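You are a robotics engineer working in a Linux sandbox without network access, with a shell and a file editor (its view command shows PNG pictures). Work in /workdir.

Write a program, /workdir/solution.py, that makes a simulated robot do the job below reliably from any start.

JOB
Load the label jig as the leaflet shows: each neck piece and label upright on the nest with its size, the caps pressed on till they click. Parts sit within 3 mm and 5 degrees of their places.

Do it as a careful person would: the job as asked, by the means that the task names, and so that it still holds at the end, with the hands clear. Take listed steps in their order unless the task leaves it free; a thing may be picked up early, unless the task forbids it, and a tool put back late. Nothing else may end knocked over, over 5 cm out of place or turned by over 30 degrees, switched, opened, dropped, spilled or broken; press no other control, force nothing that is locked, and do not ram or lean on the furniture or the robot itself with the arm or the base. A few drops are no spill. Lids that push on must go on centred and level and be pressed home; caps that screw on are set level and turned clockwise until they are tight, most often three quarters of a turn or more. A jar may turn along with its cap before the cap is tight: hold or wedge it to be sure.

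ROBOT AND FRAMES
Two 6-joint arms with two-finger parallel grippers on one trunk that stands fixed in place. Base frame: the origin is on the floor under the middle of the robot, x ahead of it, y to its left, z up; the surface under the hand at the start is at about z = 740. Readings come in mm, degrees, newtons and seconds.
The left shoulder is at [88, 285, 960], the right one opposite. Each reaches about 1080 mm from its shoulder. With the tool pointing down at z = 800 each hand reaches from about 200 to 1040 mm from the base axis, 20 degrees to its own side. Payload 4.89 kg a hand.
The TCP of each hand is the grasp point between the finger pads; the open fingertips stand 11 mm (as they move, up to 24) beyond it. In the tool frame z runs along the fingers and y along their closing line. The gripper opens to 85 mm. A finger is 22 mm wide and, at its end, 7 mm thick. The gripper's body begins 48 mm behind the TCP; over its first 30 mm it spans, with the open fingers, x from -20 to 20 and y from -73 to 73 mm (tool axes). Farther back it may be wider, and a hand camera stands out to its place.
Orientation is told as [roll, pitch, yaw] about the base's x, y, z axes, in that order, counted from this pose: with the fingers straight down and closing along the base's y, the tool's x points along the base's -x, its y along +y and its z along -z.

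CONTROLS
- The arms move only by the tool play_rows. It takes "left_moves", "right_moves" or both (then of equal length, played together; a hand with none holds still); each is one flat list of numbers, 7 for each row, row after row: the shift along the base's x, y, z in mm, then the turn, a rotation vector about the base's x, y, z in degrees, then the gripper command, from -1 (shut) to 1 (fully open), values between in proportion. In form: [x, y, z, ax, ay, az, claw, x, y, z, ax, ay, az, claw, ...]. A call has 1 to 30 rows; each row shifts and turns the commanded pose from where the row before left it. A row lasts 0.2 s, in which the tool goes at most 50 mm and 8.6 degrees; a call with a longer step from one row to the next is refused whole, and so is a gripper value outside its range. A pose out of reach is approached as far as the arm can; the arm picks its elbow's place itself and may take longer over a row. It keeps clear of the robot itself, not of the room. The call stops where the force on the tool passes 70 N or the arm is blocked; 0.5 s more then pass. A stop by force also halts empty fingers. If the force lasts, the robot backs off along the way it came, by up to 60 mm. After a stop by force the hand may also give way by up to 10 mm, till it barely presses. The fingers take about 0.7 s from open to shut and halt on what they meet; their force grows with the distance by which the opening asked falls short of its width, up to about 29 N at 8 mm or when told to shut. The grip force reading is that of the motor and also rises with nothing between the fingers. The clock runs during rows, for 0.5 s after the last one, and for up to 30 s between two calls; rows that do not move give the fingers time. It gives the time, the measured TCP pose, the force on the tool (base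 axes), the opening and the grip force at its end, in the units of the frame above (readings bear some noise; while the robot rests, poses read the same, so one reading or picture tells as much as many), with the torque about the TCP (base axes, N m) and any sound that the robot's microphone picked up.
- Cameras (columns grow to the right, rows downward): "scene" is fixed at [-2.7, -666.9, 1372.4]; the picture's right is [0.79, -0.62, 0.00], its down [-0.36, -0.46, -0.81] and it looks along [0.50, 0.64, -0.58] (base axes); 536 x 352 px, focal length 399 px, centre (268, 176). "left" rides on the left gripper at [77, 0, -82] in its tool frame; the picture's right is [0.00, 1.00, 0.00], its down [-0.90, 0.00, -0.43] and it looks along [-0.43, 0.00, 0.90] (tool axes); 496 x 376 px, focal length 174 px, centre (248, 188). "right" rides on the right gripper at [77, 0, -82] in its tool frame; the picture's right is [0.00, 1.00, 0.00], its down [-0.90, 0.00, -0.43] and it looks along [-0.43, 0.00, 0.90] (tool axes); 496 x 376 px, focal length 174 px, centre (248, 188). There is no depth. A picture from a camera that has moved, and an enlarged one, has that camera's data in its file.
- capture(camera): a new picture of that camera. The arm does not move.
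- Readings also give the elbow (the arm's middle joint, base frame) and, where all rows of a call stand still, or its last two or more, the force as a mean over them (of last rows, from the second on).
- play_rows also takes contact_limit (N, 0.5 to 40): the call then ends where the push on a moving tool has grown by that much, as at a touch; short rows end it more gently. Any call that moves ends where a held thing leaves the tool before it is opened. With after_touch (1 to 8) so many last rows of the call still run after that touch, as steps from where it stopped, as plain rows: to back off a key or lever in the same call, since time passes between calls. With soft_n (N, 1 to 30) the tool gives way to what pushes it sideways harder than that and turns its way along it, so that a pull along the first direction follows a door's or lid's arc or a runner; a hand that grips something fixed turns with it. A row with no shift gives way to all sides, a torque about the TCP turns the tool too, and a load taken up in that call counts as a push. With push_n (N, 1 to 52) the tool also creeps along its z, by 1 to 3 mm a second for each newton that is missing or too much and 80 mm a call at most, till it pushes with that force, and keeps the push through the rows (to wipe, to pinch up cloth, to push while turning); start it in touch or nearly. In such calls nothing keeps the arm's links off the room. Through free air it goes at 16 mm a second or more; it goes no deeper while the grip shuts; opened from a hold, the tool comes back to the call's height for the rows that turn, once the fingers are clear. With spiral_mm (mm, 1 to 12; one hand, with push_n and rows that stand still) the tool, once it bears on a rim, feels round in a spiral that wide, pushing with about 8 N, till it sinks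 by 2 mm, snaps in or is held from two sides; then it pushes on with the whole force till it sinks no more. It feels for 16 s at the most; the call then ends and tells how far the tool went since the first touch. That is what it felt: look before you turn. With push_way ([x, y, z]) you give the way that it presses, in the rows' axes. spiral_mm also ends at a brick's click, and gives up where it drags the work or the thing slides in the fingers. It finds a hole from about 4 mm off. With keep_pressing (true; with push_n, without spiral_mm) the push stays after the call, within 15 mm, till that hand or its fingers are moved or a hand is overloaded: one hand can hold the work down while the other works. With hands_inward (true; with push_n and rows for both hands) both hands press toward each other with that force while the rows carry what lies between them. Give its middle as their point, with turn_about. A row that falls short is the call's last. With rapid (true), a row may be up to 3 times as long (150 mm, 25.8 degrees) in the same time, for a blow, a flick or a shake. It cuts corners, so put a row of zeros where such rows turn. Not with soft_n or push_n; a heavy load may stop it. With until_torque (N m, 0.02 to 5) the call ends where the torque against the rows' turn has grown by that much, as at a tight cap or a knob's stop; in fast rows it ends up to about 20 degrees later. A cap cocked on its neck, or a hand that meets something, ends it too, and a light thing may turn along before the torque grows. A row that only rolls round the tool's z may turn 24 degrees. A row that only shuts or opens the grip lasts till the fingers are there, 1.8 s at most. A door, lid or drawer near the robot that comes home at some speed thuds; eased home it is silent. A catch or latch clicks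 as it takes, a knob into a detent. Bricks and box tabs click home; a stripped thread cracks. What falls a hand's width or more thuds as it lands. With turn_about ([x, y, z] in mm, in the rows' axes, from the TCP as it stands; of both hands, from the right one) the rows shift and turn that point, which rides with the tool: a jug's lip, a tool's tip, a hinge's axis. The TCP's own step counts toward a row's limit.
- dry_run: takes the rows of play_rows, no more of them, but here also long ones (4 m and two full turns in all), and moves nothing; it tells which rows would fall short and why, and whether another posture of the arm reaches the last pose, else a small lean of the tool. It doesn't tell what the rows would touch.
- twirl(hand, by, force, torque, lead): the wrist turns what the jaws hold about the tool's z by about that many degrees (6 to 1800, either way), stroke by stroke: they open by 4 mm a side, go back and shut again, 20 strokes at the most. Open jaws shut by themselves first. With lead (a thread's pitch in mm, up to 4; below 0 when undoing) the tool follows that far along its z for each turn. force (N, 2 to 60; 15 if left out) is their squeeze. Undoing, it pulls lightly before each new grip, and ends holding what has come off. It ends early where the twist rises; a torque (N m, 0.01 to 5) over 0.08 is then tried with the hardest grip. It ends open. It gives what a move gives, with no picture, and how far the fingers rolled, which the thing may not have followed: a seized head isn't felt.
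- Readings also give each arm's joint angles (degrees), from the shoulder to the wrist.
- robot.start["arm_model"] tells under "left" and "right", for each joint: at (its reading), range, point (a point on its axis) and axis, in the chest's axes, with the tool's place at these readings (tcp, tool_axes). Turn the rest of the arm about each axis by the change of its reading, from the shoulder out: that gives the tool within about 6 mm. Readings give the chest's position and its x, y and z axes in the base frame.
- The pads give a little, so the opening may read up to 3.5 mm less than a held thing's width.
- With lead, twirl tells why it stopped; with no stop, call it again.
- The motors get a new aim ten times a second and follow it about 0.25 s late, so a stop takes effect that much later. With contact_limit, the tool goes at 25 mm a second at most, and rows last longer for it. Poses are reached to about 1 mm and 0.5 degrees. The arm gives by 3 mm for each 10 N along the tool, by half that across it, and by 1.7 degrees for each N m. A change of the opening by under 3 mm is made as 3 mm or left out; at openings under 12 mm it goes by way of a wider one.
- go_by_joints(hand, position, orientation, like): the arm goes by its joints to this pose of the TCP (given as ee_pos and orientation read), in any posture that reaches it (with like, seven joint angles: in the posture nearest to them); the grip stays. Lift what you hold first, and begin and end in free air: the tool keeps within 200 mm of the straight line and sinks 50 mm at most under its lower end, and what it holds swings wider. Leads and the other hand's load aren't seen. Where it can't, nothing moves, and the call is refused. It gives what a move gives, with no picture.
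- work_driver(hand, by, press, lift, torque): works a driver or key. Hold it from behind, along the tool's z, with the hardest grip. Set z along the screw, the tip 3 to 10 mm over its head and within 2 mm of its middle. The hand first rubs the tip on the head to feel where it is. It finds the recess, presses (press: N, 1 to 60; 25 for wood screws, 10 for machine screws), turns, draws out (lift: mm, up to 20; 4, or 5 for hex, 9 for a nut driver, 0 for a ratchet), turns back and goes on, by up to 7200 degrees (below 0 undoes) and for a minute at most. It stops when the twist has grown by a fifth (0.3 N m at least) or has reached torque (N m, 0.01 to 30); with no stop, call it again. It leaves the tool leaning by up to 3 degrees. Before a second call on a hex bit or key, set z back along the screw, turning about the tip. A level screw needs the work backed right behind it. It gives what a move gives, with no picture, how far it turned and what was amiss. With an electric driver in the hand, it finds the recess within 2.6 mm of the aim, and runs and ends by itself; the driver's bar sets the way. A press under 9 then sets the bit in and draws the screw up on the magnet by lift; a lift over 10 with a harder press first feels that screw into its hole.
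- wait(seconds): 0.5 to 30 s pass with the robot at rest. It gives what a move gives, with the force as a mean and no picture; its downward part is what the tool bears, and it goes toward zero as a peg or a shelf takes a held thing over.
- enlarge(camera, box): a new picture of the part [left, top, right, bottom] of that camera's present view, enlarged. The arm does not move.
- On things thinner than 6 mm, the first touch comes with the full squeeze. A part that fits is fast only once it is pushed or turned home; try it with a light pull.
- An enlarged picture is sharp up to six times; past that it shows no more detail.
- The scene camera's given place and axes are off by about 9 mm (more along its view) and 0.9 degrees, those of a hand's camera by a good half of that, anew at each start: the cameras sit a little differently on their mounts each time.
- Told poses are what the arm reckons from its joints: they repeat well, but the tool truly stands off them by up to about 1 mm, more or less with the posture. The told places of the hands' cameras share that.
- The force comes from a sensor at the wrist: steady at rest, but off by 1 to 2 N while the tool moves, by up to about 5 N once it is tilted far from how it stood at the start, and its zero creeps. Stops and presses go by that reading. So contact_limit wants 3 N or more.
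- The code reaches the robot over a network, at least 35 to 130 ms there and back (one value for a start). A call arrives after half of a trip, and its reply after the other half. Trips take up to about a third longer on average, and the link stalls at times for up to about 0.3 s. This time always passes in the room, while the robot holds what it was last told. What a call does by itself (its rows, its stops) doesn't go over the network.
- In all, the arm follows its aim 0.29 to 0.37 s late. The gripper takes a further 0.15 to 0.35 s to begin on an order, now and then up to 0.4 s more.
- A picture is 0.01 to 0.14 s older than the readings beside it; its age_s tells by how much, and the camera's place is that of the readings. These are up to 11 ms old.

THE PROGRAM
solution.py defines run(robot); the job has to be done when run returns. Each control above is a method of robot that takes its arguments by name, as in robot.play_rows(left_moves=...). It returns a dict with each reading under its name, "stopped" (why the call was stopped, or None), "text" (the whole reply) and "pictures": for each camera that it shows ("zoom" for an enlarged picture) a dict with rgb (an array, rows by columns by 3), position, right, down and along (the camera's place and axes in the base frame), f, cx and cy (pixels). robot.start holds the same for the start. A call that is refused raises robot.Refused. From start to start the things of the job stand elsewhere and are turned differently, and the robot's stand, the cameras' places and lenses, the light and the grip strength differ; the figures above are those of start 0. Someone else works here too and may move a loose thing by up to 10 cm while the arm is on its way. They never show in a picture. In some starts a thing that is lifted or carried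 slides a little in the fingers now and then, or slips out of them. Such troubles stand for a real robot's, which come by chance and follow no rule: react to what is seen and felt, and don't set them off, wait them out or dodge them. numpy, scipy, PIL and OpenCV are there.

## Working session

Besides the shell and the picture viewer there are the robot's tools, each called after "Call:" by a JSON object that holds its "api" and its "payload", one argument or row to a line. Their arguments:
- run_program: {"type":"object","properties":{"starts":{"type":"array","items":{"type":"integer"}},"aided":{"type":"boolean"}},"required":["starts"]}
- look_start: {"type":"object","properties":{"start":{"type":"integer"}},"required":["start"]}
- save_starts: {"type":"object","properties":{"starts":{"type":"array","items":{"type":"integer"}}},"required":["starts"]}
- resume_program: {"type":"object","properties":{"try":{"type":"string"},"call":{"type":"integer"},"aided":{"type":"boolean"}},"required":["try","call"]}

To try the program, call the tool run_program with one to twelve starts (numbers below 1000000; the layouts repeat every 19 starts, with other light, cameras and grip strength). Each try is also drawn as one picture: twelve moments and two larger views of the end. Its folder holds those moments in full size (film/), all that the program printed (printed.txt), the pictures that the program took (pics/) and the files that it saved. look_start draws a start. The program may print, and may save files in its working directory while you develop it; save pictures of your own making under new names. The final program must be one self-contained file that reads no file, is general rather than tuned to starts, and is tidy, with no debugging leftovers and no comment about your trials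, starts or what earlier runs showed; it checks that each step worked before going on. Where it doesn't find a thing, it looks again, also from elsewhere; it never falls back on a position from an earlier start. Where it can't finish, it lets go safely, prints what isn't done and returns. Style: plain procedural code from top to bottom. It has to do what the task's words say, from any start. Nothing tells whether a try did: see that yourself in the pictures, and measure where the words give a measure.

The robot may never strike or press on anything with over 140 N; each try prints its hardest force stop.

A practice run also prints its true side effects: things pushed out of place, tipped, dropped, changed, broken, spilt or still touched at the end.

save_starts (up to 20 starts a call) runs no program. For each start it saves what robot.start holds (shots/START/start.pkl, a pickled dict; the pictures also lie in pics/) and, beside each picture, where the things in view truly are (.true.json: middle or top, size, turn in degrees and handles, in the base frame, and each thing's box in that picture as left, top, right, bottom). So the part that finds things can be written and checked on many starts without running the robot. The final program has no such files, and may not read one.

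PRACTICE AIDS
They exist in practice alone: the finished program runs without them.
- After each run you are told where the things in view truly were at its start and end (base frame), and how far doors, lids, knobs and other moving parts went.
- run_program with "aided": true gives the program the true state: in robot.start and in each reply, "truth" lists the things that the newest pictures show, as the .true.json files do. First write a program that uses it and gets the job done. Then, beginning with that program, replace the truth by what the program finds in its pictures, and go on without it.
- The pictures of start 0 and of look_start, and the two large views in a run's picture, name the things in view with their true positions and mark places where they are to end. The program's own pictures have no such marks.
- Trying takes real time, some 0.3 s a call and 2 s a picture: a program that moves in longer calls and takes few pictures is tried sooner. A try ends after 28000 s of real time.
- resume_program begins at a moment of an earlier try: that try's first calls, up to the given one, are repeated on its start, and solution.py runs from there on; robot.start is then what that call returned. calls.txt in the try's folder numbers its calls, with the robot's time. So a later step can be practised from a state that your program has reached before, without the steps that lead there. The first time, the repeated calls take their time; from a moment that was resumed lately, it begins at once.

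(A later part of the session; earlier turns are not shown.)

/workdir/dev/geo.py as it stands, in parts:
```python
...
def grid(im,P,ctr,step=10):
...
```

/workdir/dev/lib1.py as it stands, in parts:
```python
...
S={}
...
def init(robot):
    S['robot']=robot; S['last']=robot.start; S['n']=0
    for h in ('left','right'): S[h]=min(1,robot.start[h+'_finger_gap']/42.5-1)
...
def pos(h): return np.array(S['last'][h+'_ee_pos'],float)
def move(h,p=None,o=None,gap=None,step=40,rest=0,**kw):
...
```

View /workdir/m1.png

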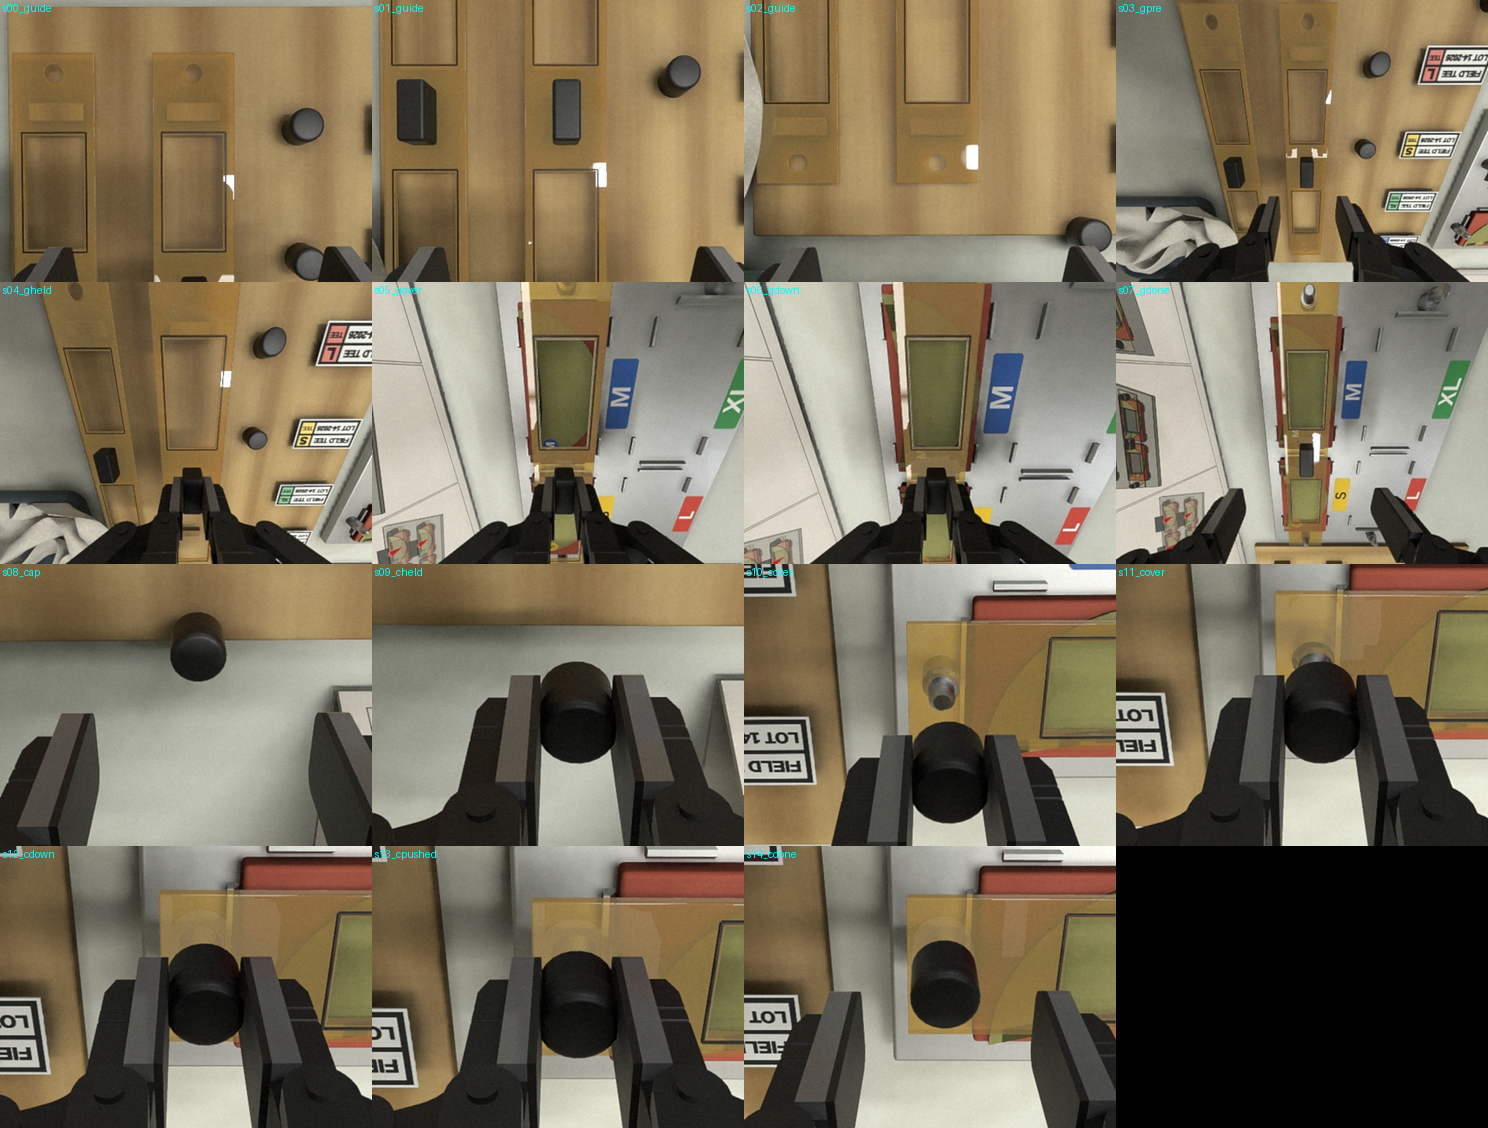

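```bash
cd /workdir; cat > dev/e1.py <<'E'
def run(robot):
    init(robot)
    h='right'
    c=np.array([546.,-100,850]); 
    r=move(h,c,[0,0,90]); print(np.round(pos(h)-c,1),r[h+'_orientation'])
    cmd=c.copy(); yaw=90
    def st(d,w=(0,0,0),n=1,tag='',**k):
        nonlocal cmd
        r=robot.play_rows(right_moves=[*(np.array(d)/n),*(np.array(w)/n),1]*n,**k); S['last']=r
        cmd=cmd+d
        print(tag,d,w,'err',np.round(pos(h)-cmd,1),r[h+'_orientation'])
    st([0,0,0]);st([0,0,0])
    for i in range(5): st([.4,0,0])
    for i in range(5): st([-.4,0,0])
    for i in range(5): st([0,.4,0])
    for i in range(5): st([0,-.4,0])
    for i in range(4): st([0,0,0],[0,0,.2])
    for i in range(4): st([0,0,0],[0,0,-.2])
    for i in range(6): st([0,0,-5],n=2)
    st([0,0,30],n=2); st([0,0,-15],n=8,contact_limit=4); st([0,0,-15],n=8,contact_limit=4)
    st([0,0,30],n=2); st([0,0,-15],n=1); st([0,0,-15],n=1)
E
cat dev/lib1.py dev/e1.py > solution.py
```

```text
(no output)
```

Call:
{"api": "run_program", "payload": {
  "starts": [4]
}}

```text
start 4: the program ran to its end; ended at 49 s after 43 calls; force stops 0; side effects: none; picture: runs/009_start4/film.png
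truly, at the start (base frame, mm): label jig plate middle [495.0, -100.0, 757.0], turned -90.0 degrees; silicone pad middle [418.0, 264.0, 752.0], turned -90.0 degrees; small neck piece middle [585.0, 127.0, 756.0], turned -90.0 degrees; small neck label middle [435.0, -297.0, 755.0], turned -90.0 degrees; silicone pad middle [418.0, 126.0, 752.0], turned -90.0 degrees; medium neck piece middle [502.0, 127.0, 756.0], turned -90.0 degrees; medium neck label middle [575.0, -297.0, 755.0], turned -90.0 degrees; silicone pad middle [332.0, 264.0, 752.0], turned -90.0 degrees; large neck piece middle [585.0, 263.0, 756.0], turned -90.0 degrees; large neck label middle [365.0, -297.0, 755.0], turned -90.0 degrees; silicone pad middle [332.0, 126.0, 752.0], turned -90.0 degrees; extra large neck piece middle [502.0, 263.0, 756.0], turned -90.0 degrees; extra large neck label middle [505.0, -297.0, 755.0], turned -90.0 degrees; window guide middle [460.0, -425.0, 765.0], turned 0.0 degrees; window guide middle [460.0, -500.0, 765.0], turned 0.0 degrees; clamp cap middle [623.0, -343.0, 756.0], turned -10.0 degrees
truly, at the end (base frame, mm): label jig plate middle [495.0, -100.0, 757.0], turned -90.0 degrees; silicone pad middle [418.0, 264.0, 752.0], turned -90.0 degrees; small neck piece middle [585.0, 127.0, 756.0], turned -90.0 degrees; small neck label middle [435.0, -297.0, 755.0], turned -90.0 degrees; silicone pad middle [418.0, 126.0, 752.0], turned -90.0 degrees; medium neck piece middle [502.0, 127.0, 756.0], turned -90.0 degrees; medium neck label middle [575.0, -297.0, 755.0], turned -90.0 degrees; silicone pad middle [332.0, 264.0, 752.0], turned -90.0 degrees; large neck piece middle [585.0, 263.0, 756.0], turned -90.0 degrees; large neck label middle [365.0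, -297.0, 755.0], turned -90.0 degrees; silicone pad middle [332.0, 126.0, 752.0], turned -90.0 degrees; extra large neck piece middle [502.0, 263.0, 756.0], turned -90.0 degrees; extra large neck label middle [505.0, -297.0, 755.0], turned -90.0 degrees; window guide middle [460.0, -425.0, 765.0], turned 0.0 degrees; window guide middle [460.0, -500.0, 765.0], turned 0.0 degrees; clamp cap middle [623.0, -343.0, 756.0], turned -10.0 degrees
err [0.4 0.2 0.3] [-0.2, -0.2, 90.0]
 [0.4, 0, 0] (0, 0, 0) err [0.  0.2 0.3] [-0.2, -0.2, 90.0]
 [0.4, 0, 0] (0, 0, 0) err [-0.4  0.2  0.3] [-0.2, -0.2, 90.0]
 [0.4, 0, 0] (0, 0, 0) err [0.6 0.6 0.2] [-0.2, -0.2, 90.0]
 [0.4, 0, 0] (0, 0, 0) err [0.1 0.6 0.1] [-0.2, -0.2, 90.0]
 [0.4, 0, 0] (0, 0, 0) err [0.4 0.2 0.1] [-0.2, -0.2, 90.0]
 [-0.4, 0, 0] (0, 0, 0) err [0.6 0.4 0.2] [-0.2, -0.2, 90.0]
 [-0.4, 0, 0] (0, 0, 0) err [0.2 0.8 0.3] [-0.2, -0.2, 90.0]
 [-0.4, 0, 0] (0, 0, 0) err [0.6 0.8 0.3] [-0.2, -0.2, 90.0]
 [-0.4, 0, 0] (0, 0, 0) err [ 0.4 -0.1  0.3] [-0.2, -0.2, 90.0]
 [-0.4, 0, 0] (0, 0, 0) err [0.1 0.5 0.1] [-0.2, -0.2, 90.0]
 [0, 0.4, 0] (0, 0, 0) err [0.  0.  0.1] [-0.2, -0.2, 90.0]
 [0, 0.4, 0] (0, 0, 0) err [0.4 0.7 0.1] [-0.2, -0.2, 90.0]
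 [0, 0.4, 0] (0, 0, 0) err [0.4 0.2 0.1] [-0.2, -0.2, 90.0]
 [0, 0.4, 0] (0, 0, 0) err [ 0.4 -0.2  0.1] [-0.2, -0.2, 90.0]
 [0, 0.4, 0] (0, 0, 0) err [0.1 0.8 0.2] [-0.2, -0.2, 90.0]
 [0, -0.4, 0] (0, 0, 0) err [0.1 1.2 0.2] [-0.2, -0.2, 90.0]
 [0, -0.4, 0] (0, 0, 0) err [ 0.5 -0.   0.1] [-0.2, -0.2, 90.0]
 [0, -0.4, 0] (0, 0, 0) err [0.5 0.4 0.1] [-0.2, -0.2, 90.0]
 [0, -0.4, 0] (0, 0, 0) err [0.5 0.8 0.1] [-0.2, -0.2, 90.0]
 [0, -0.4, 0] (0, 0, 0) err [-0.3  0.3  0.1] [-0.2, -0.2, 90.0]
 [0, 0, 0] [0, 0, 0.2] err [-0.3  0.4  0.1] [-0.2, -0.2, 90.0]
 [0, 0, 0] [0, 0, 0.2] err [-0.4  0.4  0.1] [-0.2, -0.2, 90.5]
 [0, 0, 0] [0, 0, 0.2] err [-0.3  0.4  0.1] [-0.2, -0.2, 90.5]
 [0, 0, 0] [0, 0, 0.2] err [-0.4  0.4  0.1] [-0.2, -0.2, 90.5]
 [0, 0, 0] [0, 0, -0.2] err [-0.3  0.4  0.1] [-0.2, -0.2, 90.5]
 [0, 0, 0] [0, 0, -0.2] err [-0.3  0.4  0.1] [-0.2, -0.2, 90.5]
 [0, 0, 0] [0, 0, -0.2] err [-0.3  0.4  0.1] [-0.2, -0.2, 90.5]
 [0, 0, 0] [0, 0, -0.2] err [-0.4  0.4  0.1] [-0.2, -0.2, 90.0]
 [0, 0, -5] (0, 0, 0) err [-0.2  0.6  0.4] [-0.2, -0.2, 90.0]
 [0, 0, -5] (0, 0, 0) err [-0.1  0.6  0.5] [-0.2, -0.2, 90.0]
 [0, 0, -5] (0, 0, 0) err [0.5 0.2 0. ] [-0.2, -0.2, 90.0]
 [0, 0, -5] (0, 0, 0) err [0.5 0.4 0.5] [-0.2, -0.2, 90.0]
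 [0, 0, -5] (0, 0, 0) err [0.4 0.2 0.2] [-0.2, -0.2, 90.0]
 [0, 0, -5] (0, 0, 0) err [0.2 0.4 0.3] [-0.2, -0.2, 90.0]
 [0, 0, 30] (0, 0, 0) err [0.  0.2 0.5] [-0.2, -0.2, 90.0]
 [0, 0, -15] (0, 0, 0) err [ 0.8  0.6 -0.1] [-0.2, -0.2, 90.0]
 [0, 0, -15] (0, 0, 0) err [ 0.5  0.4 -0.4] [-0.2, -0.2, 90.0]
 [0, 0, 30] (0, 0, 0) err [ 0.1  0.3 -0.2] [-0.2, -0.2, 90.0]
 [0, 0, -15] (0, 0, 0) err [ 0.5  0.5 -0.5] [-0.2, -0.2, 90.0]
 [0, 0, -15] (0, 0, 0) err [0.3 0.6 0.2] [-0.2, -0.2, 90.0]
```

```bash
mkdir -p /workdir/src; cd /workdir
cat > src/a_base.py <<'E'
"""Load the label jig: pads, neck pieces, window guides, clamp caps, labels.

Poses are 4 x 4 matrices in the base frame (mm). A hand's frame lies at its TCP, with z from the
fingertips to the wrist and y along the closing line. A part's frame lies in the middle of its
underside, with z up and y across the edges that the fingers pinch.
"""
import itertools

import cv2
import numpy as np
from scipy import ndimage
from scipy.optimize import least_squares
from scipy.spatial.transform import Rotation

SIDE = {"left": 1, "right": -1}
SIZE_HUES = {"S": 47, "M": 218, "L": 3, "XL": 135}

# The jig, in its own frame: origin in the middle of its top, x away from the robot.
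TABLE_Z = 740.0
PLATE_HEIGHT = 12.0
STICKERS = [(8, 60), (8, -60), (-82, 60), (-82, -60)]
STICKER_TO_NEST = 44.0
STICKER_TO_WINDOW = 43.0
POST_Y = 124.0
POST_TOP = 22.0

CAMERA_IN_HAND = np.array([-77.0, 0.0, 82.0])
WIDE_BOX = [112, 0, 384, 206]

world = {}


class Trouble(Exception):
    """A step that could not be done."""


# ---------------------------------------------------------------- poses

def pose(x=0.0, y=0.0, z=0.0, yaw=0.0, pitch=0.0, roll=0.0):
    T = np.eye(4)
    T[:3, :3] = Rotation.from_euler("xyz", [roll, pitch, yaw], degrees=True).as_matrix()
    T[:3, 3] = x, y, z
    return T


def inverse(T):
    return np.linalg.inv(T)


def carry(T, points):
    """Points of the frame T, told in the frame that T is told in."""
    return np.asarray(points, float) @ T[:3, :3].T + T[:3, 3]


def yaw_of(T):
    return float(np.degrees(np.arctan2(T[1, 0], T[0, 0])))


def tilt_of(T):
    return float(np.degrees(np.arccos(np.clip(T[2, 2], -1, 1))))


def wrap(angle, period=360):
    return (angle + period / 2) % period - period / 2


def raised(T, by):
    return pose(z=by) @ T


def at_height(T, z):
    return raised(T, z - T[2, 3])


def levelled(T):
    return pose(*T[:3, 3], yaw_of(T))


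def apart(A, B):
    """Level distance between two poses."""
    return float(np.hypot(*(A[:2, 3] - B[:2, 3])))


# ---------------------------------------------------------------- moving

def reading(hand, name):
    return world["reply"][hand + "_" + name]


def hand_pose(hand):
    roll, pitch, yaw = reading(hand, "orientation")
    return pose(*reading(hand, "ee_pos"), yaw, pitch, roll)


def finger_reach(gap):
    """How far the fingertips stand beyond the TCP at this opening."""
    return float(np.interp(gap, [0, 18, 30, 40, 50, 60, 70, 85],
                           [24.2, 24.5, 23.8, 22.7, 21.2, 19.1, 16.4, 11.2]))


def rows_between(A, B, step):
    """Equal rows from A to B. A long turn about the vertical goes by way of yaw 0."""
    swing = yaw_of(B) - yaw_of(A)
    if abs(swing) > 170:
        middle = pose(*(A[:3, 3] + B[:3, 3]) / 2, yaw_of(A) + swing / 2)
        return rows_between(A, middle, step) + rows_between(middle, B, step)
    shift = B[:3, 3] - A[:3, 3]
    turn = Rotation.from_matrix(B[:3, :3] @ A[:3, :3].T).as_rotvec(degrees=True)
    count = int(max(1, np.ceil(np.linalg.norm(shift) / step), np.ceil(np.linalg.norm(turn) / 8)))
    return [[*(shift / count), *(turn / count)]] * count


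def play(hand, rows, **options):
    """Play rows of six numbers at the hand's present opening. Tells why they stopped, if they did."""
    claw = float(np.clip(world["gap"][hand] / 42.5 - 1, -1, 1))
    for first in range(0, len(rows), 30):
        flat = [float(v) for row in rows[first:first + 30] for v in (*row, claw)]
        world["reply"] = world["robot"].play_rows(**{hand + "_moves": flat}, **options)
        if world["reply"]["stopped"]:
            return world["reply"]["stopped"]
    return None


def move(hand, *waypoints, step=45, gap=None, **options):
    """Go in straight lines through the waypoints. Tells why it stopped, if it did."""
    if gap is not None:
        world["gap"][hand] = gap
    rows, here = [], hand_pose(hand)
    for there in waypoints:
        rows += rows_between(here, there, step)
        here = there
    return play(hand, rows + [[0] * 6], **options)


def set_gap(hand, gap):
    world["gap"][hand] = gap
    play(hand, [[0] * 6] * 2)


def travel(hand, goal, clear, gap=None):
    """Go up to the height clear, across, and down to the goal."""
    here = hand_pose(hand)
    waypoints = [goal]
    if goal[2, 3] < clear - 1:
        waypoints.insert(0, at_height(goal, clear))
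    if here[2, 3] < clear - 1:
        waypoints.insert(0, at_height(here, clear))
    stopped = move(hand, *waypoints, gap=gap)
    if stopped:
        raise Trouble(f"the {hand} hand was stopped on its way: {stopped}")
    if np.linalg.norm(hand_pose(hand)[:3, 3] - goal[:3, 3]) > 6:
        raise Trouble(f"the {hand} hand does not reach {np.round(goal[:3, 3])}")


def park(hand):
    y = world["plate_y"] + SIDE[hand] * 400
    travel(hand, pose(430, y, 1020), 900)


# ---------------------------------------------------------------- pictures

def mounted(picture, mount):
    """The camera's pose, corrected by its mount's error (mm, then degrees, in camera axes)."""
    T = np.eye(4)
    T[:3, :3] = np.stack([picture["right"], picture["down"], picture["along"]], 1)
    T[:3, 3] = picture["position"]
    return T @ pose(*mount[:3], mount[5], mount[4], mount[3])


def make_view(picture, camera):
    rgb = np.asarray(picture["rgb"], np.float32) / world["white"][camera]
    view = dict(picture, rgb=rgb, T=mounted(picture, world["mount"][camera]), hand=None)
    if camera in SIDE:
        view.update(hand=hand_pose(camera), gap=reading(camera, "finger_gap"))
    view["free"] = free_pixels(view)
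    return view


def project(view, points):
    local = (np.asarray(points, float) - view["T"][:3, 3]) @ view["T"][:3, :3]
    depth = np.maximum(local[..., 2:], 1e-3)
    return local[..., :2] / depth * view["f"] + [view["cx"] - 0.5, view["cy"] - 0.5]


def free_pixels(view):
    """Where the hand's own fingers and body do not hide the scene."""
    free = np.ones(view["rgb"].shape[:2], np.uint8)
    if view["hand"] is not None:
        inner, tip = view["gap"] / 2 - 1, -finger_reach(view["gap"]) - 1.5
        boxes = [((-30, 40), (-75, 75), (45, 60))]
        for s in (-1, 1):
            boxes.append(((-13, 13), (s * inner, s * (inner + 11)), (tip, 20)))
            boxes.append(((-13, 13), (s * inner, s * (inner + 17)), (tip + 9, 20)))
            boxes.append(((-20, 20), (s * max(inner - 6, 0), s * 80), (tip + 36, 50)))
        for box in boxes:
            corners = project(view, carry(view["hand"], list(itertools.product(*box))))
            cv2.fillConvexPoly(free, cv2.convexHull(np.round(corners).astype(np.int32)), 0)
    return free.astype(np.float32)


def look(hand, box=WIDE_BOX):
    picture = world["robot"].enlarge(camera=hand, box=[float(v) for v in box])["pictures"]["zoom"]
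    return make_view(picture, hand)


def look_at(hand, points, margin=12):
    """An enlarged picture of the smallest part of the camera's view that holds the points."""
    whole = world["lens"][hand]
    whole = dict(whole, T=hand_pose(hand) @ whole["in_hand"] @ pose(*world["mount"][hand][:3]))
    height, width = whole["rgb"].shape[:2]
    pixels = project(whole, points)
    low = np.clip(pixels.min(0) - margin, 0, [width, height])
    high = np.clip(pixels.max(0) + margin, 0, [width, height])
    half = np.array([width, height]) / 2 * np.clip(max((high - low) / [width, height]), 1 / 6, 0.98)
    middle = np.clip((low + high) / 2, half, [width, height] - half)
    return look(hand, [*(middle - half), *(middle + half)])


def sample(image, pixels):
    pixels = np.asarray(pixels, np.float32)
    return cv2.remap(image, pixels[..., 0], pixels[..., 1], cv2.INTER_LINEAR)


def top_view(view, frame, half_x, half_y, grain):
    """The plane z = 0 of the frame as seen from above: colours, where they are valid, and places."""
    x, y = np.meshgrid(np.arange(-half_x, half_x + 1e-6, grain),
                       np.arange(-half_y, half_y + 1e-6, grain), indexing="ij")
    places = carry(frame, np.stack([x, y, 0 * x], -1))
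    pixels = project(view, places)
    return sample(view["rgb"], pixels), sample(view["free"], pixels) > 0.99, places


def hue_saturation(rgb):
    hsv = cv2.cvtColor(np.asarray(rgb, np.float32), cv2.COLOR_RGB2HSV)
    return hsv[..., 0], hsv[..., 1]


def camera_over(target, distance, yaw=0.0, pitch=0.0, roll=0.0):
    """The hand's pose that has the target in the middle of the wide picture."""
    T = pose(0, 0, 0, yaw, pitch, roll)
    sight = np.array([0.02, 0.0, -1.0])
    T[:3, 3] = np.asarray(target) - T[:3, :3] @ (CAMERA_IN_HAND + distance * sight)
    return T


# ---------------------------------------------------------------- the jig and the cameras' mounts

def sticker_blobs(view, frame, half_x, half_y, grain):
    """Size and middle of every whole patch that has the colour and shape of a nest's sticker."""
    rgb, valid, places = top_view(view, frame, half_x, half_y, grain)
    hue, saturation = hue_saturation(rgb)
    blobs = []
    for size, tone in SIZE_HUES.items():
        like = (abs(wrap(hue - tone)) < (14 if size == "S" else 28)) & (saturation > 0.3) & valid
        labels, _ = ndimage.label(ndimage.binary_closing(like, iterations=2))
        for index, span in enumerate(ndimage.find_objects(labels), 1):
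            if not 300 < (labels[span] == index).sum() * grain ** 2 < 1300:
                continue
            rows, columns = np.nonzero(labels == index)
            hull = cv2.convexHull(np.stack([columns, rows], 1).astype(np.int32))
            patch = cv2.fillConvexPoly(np.zeros(like.shape, np.uint8), hull, 1) > 0
            short, long = sorted(np.array(cv2.minAreaRect(hull)[1]) * grain)
            whole = valid[ndimage.binary_dilation(patch, iterations=3)].all()
            if whole and 13 < short < 25 and 42 < long < 58:
                blobs.append((size, places[patch].mean(0)))
    return blobs


def match_stickers(blobs):
    """The jig's pose and the size at each nest, from four stickers that lie as the jig's do."""
    model = np.array(STICKERS) @ [1, 1j]
    centred = model - model.mean()
    best = None
    for chosen in itertools.permutations(blobs, 4):
        if len({size for size, _ in chosen}) < 4:
            continue
        seen = np.array([place[0] + 1j * place[1] for _, place in chosen])
        angle = np.angle(np.vdot(centred, seen - seen.mean()))
        error = abs(centred * np.exp(1j * angle) + seen.mean() - seen).max()
        if abs(angle) < np.pi / 2 and error < 9 and (best is None or error < best[0]):
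            origin = seen.mean() - model.mean() * np.exp(1j * angle)
            plate = pose(origin.real, origin.imag, TABLE_Z + PLATE_HEIGHT, np.degrees(angle))
            best = error, plate, [size for size, _ in chosen]
    return best and best[1:]


def find_plate():
    area = pose(550, 0, TABLE_Z + PLATE_HEIGHT)
    for x, y in ((480, 230), (600, 230), (380, 230), (520, 450)):
        for hand in SIDE:
            travel(hand, pose(x, SIDE[hand] * y, 1080), 1080, gap=85)
        for camera in ("left", "right", "scene"):
            picture = world["robot"].capture(camera=camera)["pictures"][camera]
            found = match_stickers(sticker_blobs(make_view(picture, camera), area, 350, 500, 1.5))
            if found:
                return found
    raise Trouble("the jig was not found")


def sticker_pixels(view, plate):
    """For each sticker in sight: its number and the pixel of its middle."""
    seen = []
    for index, (x, y) in enumerate(STICKERS):
        for size, place in sticker_blobs(view, plate @ pose(x, y), 26, 42, 0.3):
            if size == world["sizes"][index]:
                seen.append((index, project(view, place)))
    return seen


def calibrate(hand, plate):
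    """Look at the jig from several sides to learn the camera's mount and where this hand finds the jig."""
    views = []
    for distance, *turn in ((250, 0, 5, 0), (185, 90, 15, 0), (185, 0, 28, 0), (170, 0, 0, 0),
                            (185, -90, 15, 0), (240, -90, 0, 0), (200, 0, 10, 18 * SIDE[hand])):
        turn[0] += yaw_of(plate)
        travel(hand, camera_over(carry(plate, [-37, 0, 0]), distance, *turn), 0)
        views.append(look_at(hand, carry(plate, list(itertools.product((-100, 26), (-95, 95), [0])))))
    bare, _, _ = top_view(views[0], plate, 90, 130, 2)
    bare = bare[(bare.max(-1) < 235) & (bare.min(-1) > 60)]
    white = np.median(bare / bare.mean(-1, keepdims=True), 0)
    world["white"][hand] = white
    guess = [0] * 6 + [*plate[:3, 3], yaw_of(plate)]
    for _ in range(2):
        views = [dict(view, T=mounted(view, guess[:6])) for view in views]
        seen = [(view, index, pixel) for view in views
                for index, pixel in sticker_pixels(dict(view, rgb=view["rgb"] / white), pose(*guess[6:]))]
        if len(seen) < 14:
            raise Trouble(f"the {hand} camera sees too little of the jig")

        def misfit(v):
            return np.concatenate([
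                project(dict(view, T=mounted(view, v[:6])), carry(pose(*v[6:]), [*STICKERS[index], 0])) - pixel
                for view, index, pixel in seen])
        guess = least_squares(misfit, guess, loss="soft_l1", f_scale=0.5).x
    if np.median(abs(misfit(guess))) > 1:
        raise Trouble(f"the {hand} camera's views of the jig do not agree")
    world["mount"][hand] = guess[:6]
    world["plate"][hand] = pose(*guess[6:])


def begin(robot):
    world.clear()
    world.update(robot=robot, reply=robot.start, gap=dict(left=85, right=85), plate={}, lens={})
    world["mount"] = {camera: np.zeros(6) for camera in ("left", "right", "scene")}
    world["white"] = {camera: np.ones(3, np.float32) for camera in ("left", "right", "scene")}
    for hand in SIDE:
        picture = robot.start["pictures"][hand]
        world["lens"][hand] = dict(picture, in_hand=inverse(hand_pose(hand)) @ mounted(picture, np.zeros(6)))


E
cat > build.sh <<'E'
#!/bin/bash
cd /workdir; cat src/*.py "$@" > solution.py; python3 -m py_compile solution.py
E
chmod +x build.sh
cat > dev/d1.py <<'E'
import pickle
def keep(name,hand,box=None,points=None):
    if points is not None: v=look_at(hand,points)
    else: v=look(hand,box or WIDE_BOX)
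    v=dict(v); v['rgb']=v['rgb'].astype(np.float16); v['free']=v['free'].astype(np.uint8)
    v['truth']=world.get('truth'); v['plate']=world['plate'][hand]; v['camera']=hand
    pickle.dump(v,open(name+'.pkl','wb')); return v
class Spy:
    def __init__(s,r): s.r=r; s.start=r.start; s.Refused=r.Refused
    def __getattr__(s,n):
        def f(**k):
            o=getattr(s.r,n)(**k)
            if 'truth' in o: world['truth']=o['truth']
            return o
        return f
def run(robot):
    begin(Spy(robot))
    plate,world['sizes']=find_plate(); world['plate_y']=plate[1,3]
    for hand,other in (('left','right'),('right','left')):
        park(other)
        calibrate(hand,plate)
        P=world['plate'][hand]
        print(hand,np.round(world['mount'][hand],1),np.round(P[:3,3],1),round(yaw_of(P),2),np.round(world['white'][hand],2))
        travel(hand,camera_over(carry(P,[-50,SIDE[hand]*310,0]),380,0,8),0)
        keep(hand+'_survey',hand)
        if hand=='left':
            for n,(x,y,yaw) in enumerate([(90,227,90),(7,363,-90),(-77,226,90),(-185,230,0),(-185,390,90)]):
                T=pose(*carry(P,[x,y,85]),yaw); travel(hand,T,0,gap=70 if n>1 else 62)
                keep(f'left_close{n}',hand,points=carry(pose(*carry(P,[x,y,0]),yaw),list(itertools.product((-70,70),(-45,45),[0]))))
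            set_gap(hand,85)
        else:
            caps=[]
            for x in (-150,50):
                travel(hand,camera_over(carry(P,[x,-280,0]),230,0,8),0); v=keep(f'right_mid{x}',hand)
                for t in v['truth']:
                    if 'cap' in t['name'] and t['centre'] not in [c['centre'] for c in caps]: caps.append(t)
            print([(np.round(np.array(c['centre'])-P[:3,3]).astype(int).tolist(),c['yaw'],c['tilt']) for c in caps])
            for n,c in enumerate(caps):
                for k,yaw in enumerate((0,70) if c['tilt']>20 else (0,)):
                    travel(hand,pose(*c['centre'][:2],835,yaw),0,gap=50)
                    keep(f'right_cap{n}_{k}',hand,points=np.array(c['centre'])+list(itertools.product((-20,20),(-20,20),[0])))
            for n,(x,y) in enumerate([(-60,-197),(80,-197)]):
                travel(hand,pose(*carry(P,[x,y,70]),-90),0,gap=40)
                keep(f'right_label{n}',hand,points=carry(P,[x,y,3])+list(itertools.product((-25,25),(-38,38),[0])))
            travel(hand,pose(*carry(P,[-35,-325,110]),0),0,gap=50)
            keep('right_guide',hand,points=carry(P,[-35,-325,5])+list(itertools.product((-105,105),(-30,30),[0])))
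E
./build.sh dev/d1.py
```

```text
(no output)
```

Call:
{"api": "run_program", "payload": {
  "starts": [0],
  "aided": true
}}

```text
start 0: the program crashed; ended at 17 s after 20 calls; force stops 0; side effects: none; picture: runs/010_start0/film.png
truly, at the start (base frame, mm): label jig plate middle [445.0, 50.0, 757.0], turned -90.0 degrees; silicone pad middle [368.0, 414.0, 752.0], turned -90.0 degrees; small neck piece middle [535.0, 277.0, 756.0], turned -90.0 degrees; small neck label middle [385.0, -147.0, 755.0], turned -90.0 degrees; silicone pad middle [368.0, 276.0, 752.0], turned -90.0 degrees; medium neck piece middle [452.0, 277.0, 756.0], turned -90.0 degrees; medium neck label middle [525.0, -147.0, 755.0], turned -90.0 degrees; silicone pad middle [282.0, 414.0, 752.0], turned -90.0 degrees; large neck piece middle [535.0, 413.0, 756.0], turned -90.0 degrees; large neck label middle [315.0, -147.0, 755.0], turned -90.0 degrees; silicone pad middle [259.0, 276.0, 752.0], turned 116.0 degrees; extra large neck piece middle [452.0, 413.0, 756.0], turned -90.0 degrees; extra large neck label middle [455.0, -147.0, 755.0], turned -90.0 degrees; window guide middle [407.0, -289.0, 765.0], turned -178.0 degrees; window guide middle [410.0, -350.0, 765.0], turned 0.0 degrees; clamp cap middle [593.0, -168.0, 749.0], turned 46.0 degrees
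truly, at the end (base frame, mm): label jig plate middle [445.0, 50.0, 757.0], turned -90.0 degrees; silicone pad middle [368.0, 414.0, 752.0], turned -90.0 degrees; small neck piece middle [535.0, 277.0, 756.0], turned -90.0 degrees; small neck label middle [385.0, -147.0, 755.0], turned -90.0 degrees; silicone pad middle [368.0, 276.0, 752.0], turned -90.0 degrees; medium neck piece middle [452.0, 277.0, 756.0], turned -90.0 degrees; medium neck label middle [525.0, -147.0, 755.0], turned -90.0 degrees; silicone pad middle [282.0, 414.0, 752.0], turned -90.0 degrees; large neck piece middle [535.0, 413.0, 756.0], turned -90.0 degrees; large neck label middle [315.0, -147.0, 755.0], turned -90.0 degrees; silicone pad middle [259.0, 276.0, 752.0], turned 116.0 degrees; extra large neck piece middle [452.0, 413.0, 756.0], turned -90.0 degrees; extra large neck label middle [455.0, -147.0, 755.0], turned -90.0 degrees; window guide middle [407.0, -289.0, 765.0], turned -178.0 degrees; window guide middle [410.0, -350.0, 765.0], turned 0.0 degrees; clamp cap middle [593.0, -168.0, 749.0], turned 46.0 degrees
Traceback (most recent call last):
  File "solution.py", line 368, in run
    plate,world['sizes']=find_plate(); world['plate_y']=plate[1,3]
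                         ~~~~~~~~~~^^
  File "solution.py", line 297, in find_plate
    raise Trouble("the jig was not found")
<run_path>.Trouble: the jig was not found
```

```bash
cd /workdir; cat > dev/off.py <<'E'
import sys,json,glob,pickle
src=''.join(open(f).read() for f in sorted(glob.glob('/workdir/src/*.py')))
exec(compile(src,'src','exec'),globals())
world.update(mount={c:np.zeros(6) for c in ('left','right','scene')},white={c:np.ones(3,np.float32) for c in ('left','right','scene')})
def loadpic(f):
    d=json.load(open(f[:-4]+'.json')); d['rgb']=cv2.imread(f)[:,:,::-1]; return d
def loadview(f):
    v=pickle.load(open(f,'rb')); v['rgb']=v['rgb'].astype(np.float32); v['free']=v['free'].astype(np.float32); return v
def show(ims,n,out='m1.png',k=1):
    ims=[cv2.resize(np.clip(i,0,255).astype(np.uint8),None,fx=k,fy=k,interpolation=cv2.INTER_AREA) for i in ims]
    ims=[i if i.ndim==3 else np.dstack([i]*3) for i in ims]
    h=max(i.shape[0] for i in ims); w=max(i.shape[1] for i in ims)
    o=np.zeros((h*((len(ims)+n-1)//n),w*n,3),np.uint8)
    for j,i in enumerate(ims): o[h*(j//n):h*(j//n)+i.shape[0],w*(j%n):w*(j%n)+i.shape[1]]=i
    cv2.imwrite(out,o[:,:,::-1])
E
python3 - <<'E'
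exec(open('dev/off.py').read())
for f in sorted(glob.glob('runs/010_start0/pics/*.png'))[:9]:
    v=make_view(loadpic(f),'scene')
    b=sticker_blobs(v,pose(550,0,752),350,500,1.5)
    print(f,[(s,np.round(p[:2]).tolist()) for s,p in b])
v=make_view(loadpic(sorted(glob.glob('runs/010_start0/pics/*.png'))[3]),'scene')
rgb,valid,pl=top_view(v,pose(445,50,752),120,200,1.5)
h,s=hue_saturation(rgb)
for x,y in STICKERS: 
    i,j=int((x+120)/1.5),int((y+200+17)/1.5); print(h[i,j],s[i,j],rgb[i,j])
E
```

```text
runs/010_start0/pics/000_left.png [('S', [454.0, 112.0]), ('S', [887.0, -274.0]), ('M', [455.0, -9.0]), ('L', [363.0, 111.0])]
runs/010_start0/pics/000_right.png [('S', [449.0, 117.0]), ('S', [718.0, -471.0]), ('S', [730.0, -433.0]), ('S', [882.0, 159.0]), ('M', [449.0, -5.0]), ('L', [871.0, -8.0])]
runs/010_start0/pics/000_scene.png [('S', [475.0, 100.0]), ('S', [800.0, -402.0]), ('L', [384.0, 100.0])]
runs/010_start0/pics/003_left.png [('S', [452.0, 114.0]), ('L', [361.0, 112.0])]
runs/010_start0/pics/004_right.png [('S', [450.0, 118.0]), ('S', [799.0, -409.0]), ('S', [888.0, 187.0]), ('L', [359.0, 118.0]), ('L', [874.0, -12.0])]
runs/010_start0/pics/005_scene.png [('S', [475.0, 100.0]), ('L', [385.0, 100.0])]
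runs/010_start0/pics/008_left.png [('S', [451.0, 111.0]), ('M', [453.0, -9.0]), ('L', [826.0, -329.0])]
runs/010_start0/pics/009_right.png [('S', [449.0, 118.0]), ('S', [743.0, -470.0]), ('S', [841.0, 205.0]), ('L', [778.0, 118.0]), ('L', [807.0, 124.0])]
runs/010_start0/pics/010_scene.png [('S', [475.0, 100.0]), ('L', [384.0, 100.0])]
45.906364 0.70991546 [225.24414 187.6836   65.33984]
218.3479 0.6163262 [ 70.40039 111.21094 183.49023]
5.7394195 0.65560144 [172.03906  70.03906  59.25   ]
127.9696 0.51544553 [ 72.225586 149.05566   82.430664]
```

```bash
cd /workdir; python3 - <<'E'
s=open('src/a_base.py').read()
s=s.replace('''        labels, _ = ndimage.label(ndimage.binary_closing(like, iterations=2))
''','''        bridge = np.ones((int(16 / grain) | 1,) * 2, np.uint8)
        labels, _ = ndimage.label(cv2.morphologyEx(like.astype(np.uint8), cv2.MORPH_CLOSE, bridge))
''').replace('''        labels, _ = ndimage.label(cv2.morphologyEx(like.astype(np.uint8), cv2.MORPH_CLOSE, bridge))
''','''        like = ndimage.binary_opening(like).astype(np.uint8)
        labels, _ = ndimage.label(cv2.morphologyEx(like, cv2.MORPH_CLOSE, bridge, borderValue=0))
''').replace('"XL": 135','"XL": 130')
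open('src/a_base.py','w').write(s)
exec(open('dev/off.py').read())
for f in sorted(glob.glob('runs/010_start0/pics/*.png'))[3:9]+sorted(glob.glob('shots/*/pics/*.png')):
    v=make_view(loadpic(f),'scene')
    b=sticker_blobs(v,pose(550,0,752),350,500,1.5)
    m=match_stickers(b)
    print(f[5:].replace('/pics/','_')[:-4],len(b),m and (np.round(m[0][:2,3]).tolist(),round(yaw_of(m[0]),1),''.join(m[1])),end=' | ')
E
```

```text
010_start0_003_left 5 ([444.0, 53.0], 0.9, 'SMLXL') | 010_start0_004_right 4 None | 010_start0_005_scene 3 None | 010_start0_008_left 2 None | 010_start0_009_right 2 None | 010_start0_010_scene 3 None | /0_000_left 6 ([446.0, 51.0], 0.7, 'SMLXL') | /0_000_right 4 None | /0_000_scene 3 None | /1_000_left 4 None | /1_000_right 2 None | /1_000_scene 4 ([523.0, -150.0], 1.1, 'SMLXL') | /10_000_left 4 None | /10_000_right 4 None | /10_000_scene 4 ([608.0, -1.0], -0.5, 'SMLXL') | /11_000_left 3 None | /11_000_right 4 ([542.0, -105.0], 0.6, 'SMLXL') | /11_000_scene 5 None | /12_000_left 4 ([542.0, -156.0], -0.3, 'SMLXL') | /12_000_right 3 None | /12_000_scene 4 None | /13_000_left 3 None | /13_000_right 3 None | /13_000_scene 10 None | /14_000_left 4 ([593.0, 57.0], 0.5, 'SMLXL') | /14_000_right 3 None | /14_000_scene 4 ([599.0, 28.0], -0.3, 'SMLXL') | /15_000_left 2 None | /15_000_right 3 None | /15_000_scene 4 None | /16_000_left 4 None | /16_000_right 4 None | /16_000_scene 4 None | /17_000_left 1 None | /17_000_right 4 None | /17_000_scene 5 ([499.0, -45.0], 0.0, 'SMLXL') | /18_000_left 2 None | /18_000_right 5 None | /18_000_scene 4 ([442.0, -69.0], 0.2, 'SMLXL') | /2_000_left 4 None | /2_000_right 2 None | /2_000_scene 4 None | /3_000_left 5 ([446.0, -0.0], -0.1, 'SMLXL') | /3_000_right 4 ([444.0, -1.0], -0.1, 'SMLXL') | /3_000_scene 4 None | /4_000_left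 6 ([499.0, -99.0], 0.7, 'SMLXL') | /4_000_right 2 None | /4_000_scene 4 None | /5_000_left 0 None | /5_000_right 2 None | /5_000_scene 6 ([505.0, -50.0], -0.4, 'SMLXL') | /6_000_left 5 None | /6_000_right 3 None | /6_000_scene 4 None | /7_000_left 5 ([547.0, -98.0], 0.6, 'SMLXL') | /7_000_right 4 ([546.0, -94.0], 0.3, 'SMLXL') | /7_000_scene 3 None | /8_000_left 4 None | /8_000_right 2 None | /8_000_scene 4 None | /9_000_left 1 None | /9_000_right 4 None | /9_000_scene 3 None | 
```

```bash
cd /workdir; python3 - <<'E'
s=open('src/a_base.py').read()
a=s.index('def sticker_blobs'); b=s.index('def calibrate')
s=s[:a]+'''def size_of(rgb):
    """The size that the colourful ones among these pixels stand for, or None."""
    hue, saturation = hue_saturation(np.reshape(rgb, (-1, 1, 3)))
    shares = {size: np.mean((abs(wrap(hue - tone)) < 26) & (saturation > 0.2)) for size, tone in SIZE_HUES.items()}
    size = max(shares, key=shares.get)
    return size if shares[size] > 0.3 else None


def plate_pattern(x, y):
    stickers = sum(in_box(x - sx, y - sy, 9, 25) for sx, sy in STICKERS)
    return stickers, in_box(x + 25, y, 68, 115) & ~(stickers > 0)


def find_plate():
    """The jig's rough pose, and the size that each nest's sticker names."""
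    area = pose(550, 0, TABLE_Z + PLATE_HEIGHT)
    for x, y in ((480, 230), (600, 230), (380, 230), (520, 450)):
        for hand in SIDE:
            travel(hand, pose(x, SIDE[hand] * y, 1080), 1080, gap=85)
        for camera in ("left", "right", "scene"):
            view = make_view(world["robot"].capture(camera=camera)["pictures"][camera], camera)
            rgb, valid, _ = top_view(view, area, 350, 500, 2.5)
            colourful = ramp(hue_saturation(rgb)[1], 0.2, 0.4) * valid
            for _, plate in search(colourful, area, 2.5, plate_pattern, 150, range(-60, 61, 3), 0.4, 100):
                sizes = [size_of(top_view(view, plate @ pose(*at), 6, 22, 1)[0]) for at in STICKERS]
                if set(sizes) == set(SIZE_HUES):
                    return plate, sizes
    raise Trouble("the jig was not found")


def sticker_middle(view, plate, index):
    """The middle of a nest's sticker, if the view shows all of it near where it should be."""
    rgb, valid, places = top_view(view, plate @ pose(*STICKERS[index]), 24, 42, 0.3)
    hue, saturation = hue_saturation(rgb)
    tone = SIZE_HUES[world["sizes"][index]]
    labels, count = ndimage.label((abs(wrap(hue - tone)) < 24) & (saturation > 0.3) & valid)
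    for label in np.nonzero(np.bincount(labels.ravel())[1:] > 5000)[0] + 1:
        rows, columns = np.nonzero(labels == label)
        hull = cv2.convexHull(np.stack([columns, rows], 1).astype(np.int32))
        patch = cv2.fillConvexPoly(np.zeros(labels.shape, np.uint8), hull, 1) > 0
        short, long = sorted(np.array(cv2.minAreaRect(hull)[1]) * 0.3)
        if abs(short - 18) < 2 and abs(long - 50) < 3.5 and valid[ndimage.binary_dilation(patch, iterations=3)].all():
            return places[patch].mean(0)
    return None


'''+s[b:]
s=s.replace('''def camera_over(''','''def ramp(value, low, high):
    return np.clip((value - low) / (high - low), 0, 1)


def in_box(x, y, half_x, half_y):
    return (abs(x) <= half_x) & (abs(y) <= half_y)


def search(likeness, frame, grain, pattern, radius, yaws, least, spacing):
    """Scores and poses, best first, where a top view matches a pattern.

    pattern(x, y) gives the area that should be alike and the area that should not.
    """
    steps = np.arange(-(radius // grain), radius // grain + 1) * grain
    x, y = np.meshgrid(steps, steps, indexing="ij")
    best = np.full(likeness.shape, -1.0, np.float32)
    best_yaw = np.zeros(likeness.shape)
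    for yaw in yaws:
        c, s = np.cos(np.radians(yaw)), np.sin(np.radians(yaw))
        alike, unlike = pattern(c * x + s * y, c * y - s * x)
        kernel = (alike / alike.sum() - unlike / unlike.sum()).astype(np.float32)
        score = cv2.filter2D(likeness.astype(np.float32), -1, kernel, borderType=cv2.BORDER_CONSTANT)
        best_yaw[score > best] = yaw
        best = np.maximum(best, score)
    i, j = np.indices(best.shape)
    x, y = (i - (best.shape[0] - 1) / 2) * grain, (j - (best.shape[1] - 1) / 2) * grain
    found = []
    while best.max() > least and len(found) < 16:
        peak = np.unravel_index(best.argmax(), best.shape)
        found.append((float(best[peak]), frame @ pose(x[peak], y[peak], 0, best_yaw[peak])))
        best[np.hypot(x - x[peak], y - y[peak]) < spacing] = -1
    return found


def camera_over(''')
s=s.replace('''        seen = [(view, index, pixel) for view in views
                for index, pixel in sticker_pixels(dict(view, rgb=view["rgb"] / white), pose(*guess[6:]))]
''','''        seen = []
        for view, index in itertools.product(views, range(4)):
            middle = sticker_middle(view, pose(*guess[6:]), index)
            if middle is not None:
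                seen.append((view, index, project(view, middle)))
''').replace('''    world["white"][hand] = white
''','''    world["white"][hand] = white
    views = [dict(view, rgb=view["rgb"] / white) for view in views]
''')
s=s.replace('''    x, y = np.meshgrid(np.arange(-half_x, half_x + 1e-6, grain),
                       np.arange(-half_y, half_y + 1e-6, grain), indexing="ij")
''','''    x, y = np.meshgrid(grid(half_x, grain), grid(half_y, grain), indexing="ij")
''').replace('''def top_view(''','''def grid(half, grain):
    return np.arange(-round(half / grain), round(half / grain) + 1) * grain


def top_view(''').replace('''    steps = np.arange(-(radius // grain), radius // grain + 1) * grain
    x, y = np.meshgrid(steps, steps, indexing="ij")
''','''    x, y = np.meshgrid(grid(radius, grain), grid(radius, grain), indexing="ij")
''')
open('src/a_base.py','w').write(s)
exec(open('dev/off.py').read())
area = pose(550, 0, 752)
for f in sorted(glob.glob('runs/010_start0/pics/*.png'))[3:9]+sorted(glob.glob('shots/*/pics/*.png')):
    view=make_view(loadpic(f),'scene')
    rgb, valid, _ = top_view(view, area, 350, 500, 2.5)
    colourful = ramp(hue_saturation(rgb)[1], 0.2, 0.4) * valid
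    o=None
    for sc, plate in search(colourful, area, 2.5, plate_pattern, 150, range(-60, 61, 3), 0.4, 100):
        sizes = [size_of(top_view(view, plate @ pose(*at), 6, 22, 1)[0]) for at in STICKERS]
        if set(sizes) == set(SIZE_HUES): o=(round(sc,2),int(plate[0,3]),int(plate[1,3]),round(yaw_of(plate)),''.join(sizes)); break
    print(f[5:].replace('/pics/000','')[-9:-4],o,end=' | ')
E
./build.sh dev/d1.py
```

```text
_left (0.75, 445, 52, 0, 'SMLXL') | right (0.74, 442, 57, 0, 'SMLXL') | scene (0.69, 465, 40, 0, 'SMLXL') | _left (0.62, 445, 50, 0, 'SMLXL') | right None | scene (0.68, 467, 40, 0, 'SMLXL') | _left (0.79, 447, 50, 0, 'SMLXL') | right None | scene (0.67, 467, 40, 0, 'SMLXL') | _left (0.74, 547, -142, 0, 'SMLXL') | right (0.67, 550, -152, 0, 'SMLXL') | scene (0.74, 525, -150, 0, 'SMLXL') | _left (0.78, 597, -7, 0, 'SMLXL') | right (0.75, 595, -2, 0, 'SMLXL') | scene (0.7, 610, 0, 0, 'SMLXL') | _left (0.71, 547, -90, 0, 'SMLXL') | right (0.82, 542, -105, 0, 'SMLXL') | scene (0.72, 555, -100, 0, 'SMLXL') | _left (0.83, 542, -155, 0, 'SMLXL') | right (0.78, 545, -155, 0, 'SMLXL') | scene (0.71, 550, -147, 0, 'SMLXL') | _left None | right (0.69, 450, -55, 0, 'SMLXL') | scene (0.76, 440, -50, 0, 'SMLXL') | _left (0.79, 592, 57, 0, 'SMLXL') | right (0.66, 602, 45, 0, 'SMLXL') | scene (0.75, 600, 27, 0, 'SMLXL') | _left None | right (0.7, 445, 0, 0, 'SMLXL') | scene (0.72, 432, 5, 0, 'SMLXL') | _left None | right (0.56, 447, -97, 0, 'SMLXL') | scene (0.57, 432, -120, 0, 'SMLXL') | _left None | right (0.7, 490, -50, 0, 'SMLXL') | scene (0.75, 500, -45, 0, 'SMLXL') | _left None | right None | scene (0.73, 442, -70, 0, 'SMLXL') | _left (0.79, 440, -157, 0, 'SMLXL') | right None | scene (0.69, 455, -155, -3, 'SMLXL') | _left (0.82, 445, 0, 0, 'SMLXL') | right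 (0.75, 445, 0, 0, 'SMLXL') | scene (0.74, 467, -5, 0, 'SMLXL') | _left (0.79, 500, -100, 0, 'SMLXL') | right None | scene (0.68, 495, -80, 0, 'SMLXL') | _left None | right (0.56, 485, -47, 0, 'SMLXL') | scene (0.71, 505, -50, 0, 'SMLXL') | _left (0.78, 490, 37, 0, 'SMLXL') | right (0.57, 497, 55, 0, 'SMLXL') | scene (0.75, 517, 40, 0, 'SMLXL') | _left (0.82, 547, -97, 0, 'SMLXL') | right (0.76, 547, -92, 0, 'SMLXL') | scene (0.66, 537, -117, 0, 'SMLXL') | _left (0.76, 435, -52, 0, 'SMLXL') | right None | scene (0.67, 455, -40, 0, 'SMLXL') | _left None | right (0.72, 500, 0, 0, 'SMLXL') | scene (0.67, 497, 2, 0, 'SMLXL') | 
```

```bash
cd /workdir; python3 - <<'E'
s=open('src/a_base.py').read()
a=s.index('def find_plate'); b=s.index('def sticker_middle')
s=s[:a]+'''def spot_plate(view):
    """The jig's rough pose and the size that each nest's sticker names, or None."""
    area = pose(550, 0, TABLE_Z + PLATE_HEIGHT)
    rgb, valid, _ = top_view(view, area, 350, 500, 2.5)
    colourful = ramp(hue_saturation(rgb)[1], 0.2, 0.4) * valid
    for _, plate in search(colourful, area, 2.5, plate_pattern, 150, range(-60, 61, 3), 0.4, 100):
        sizes = [size_of(top_view(view, plate @ pose(*at), 6, 22, 1)[0]) for at in STICKERS]
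        if set(sizes) == set(SIZE_HUES):
            return plate, sizes
    return None


def find_plate():
    for x, y in ((480, 230), (600, 230), (380, 230), (520, 450)):
        for hand in SIDE:
            travel(hand, pose(x, SIDE[hand] * y, 1080), 1080, gap=85)
        for camera in ("left", "right", "scene"):
            found = spot_plate(make_view(world["robot"].capture(camera=camera)["pictures"][camera], camera))
            if found:
                return found
    raise Trouble("the jig was not found")


'''+s[b:]
s=s.replace('''    views = []
    for distance, *turn in ((250, 0, 5, 0), (185''','''    travel(hand, camera_over(carry(plate, [-37, 0, 0]), 260, yaw_of(plate), 5), 0)
    views = [look(hand)]
    plate, world["sizes"] = spot_plate(views[0]) or (plate, world["sizes"])
    for distance, *turn in ((185''')
open('src/a_base.py','w').write(s)
E
./build.sh dev/d1.py
```

```text
(no output)
```

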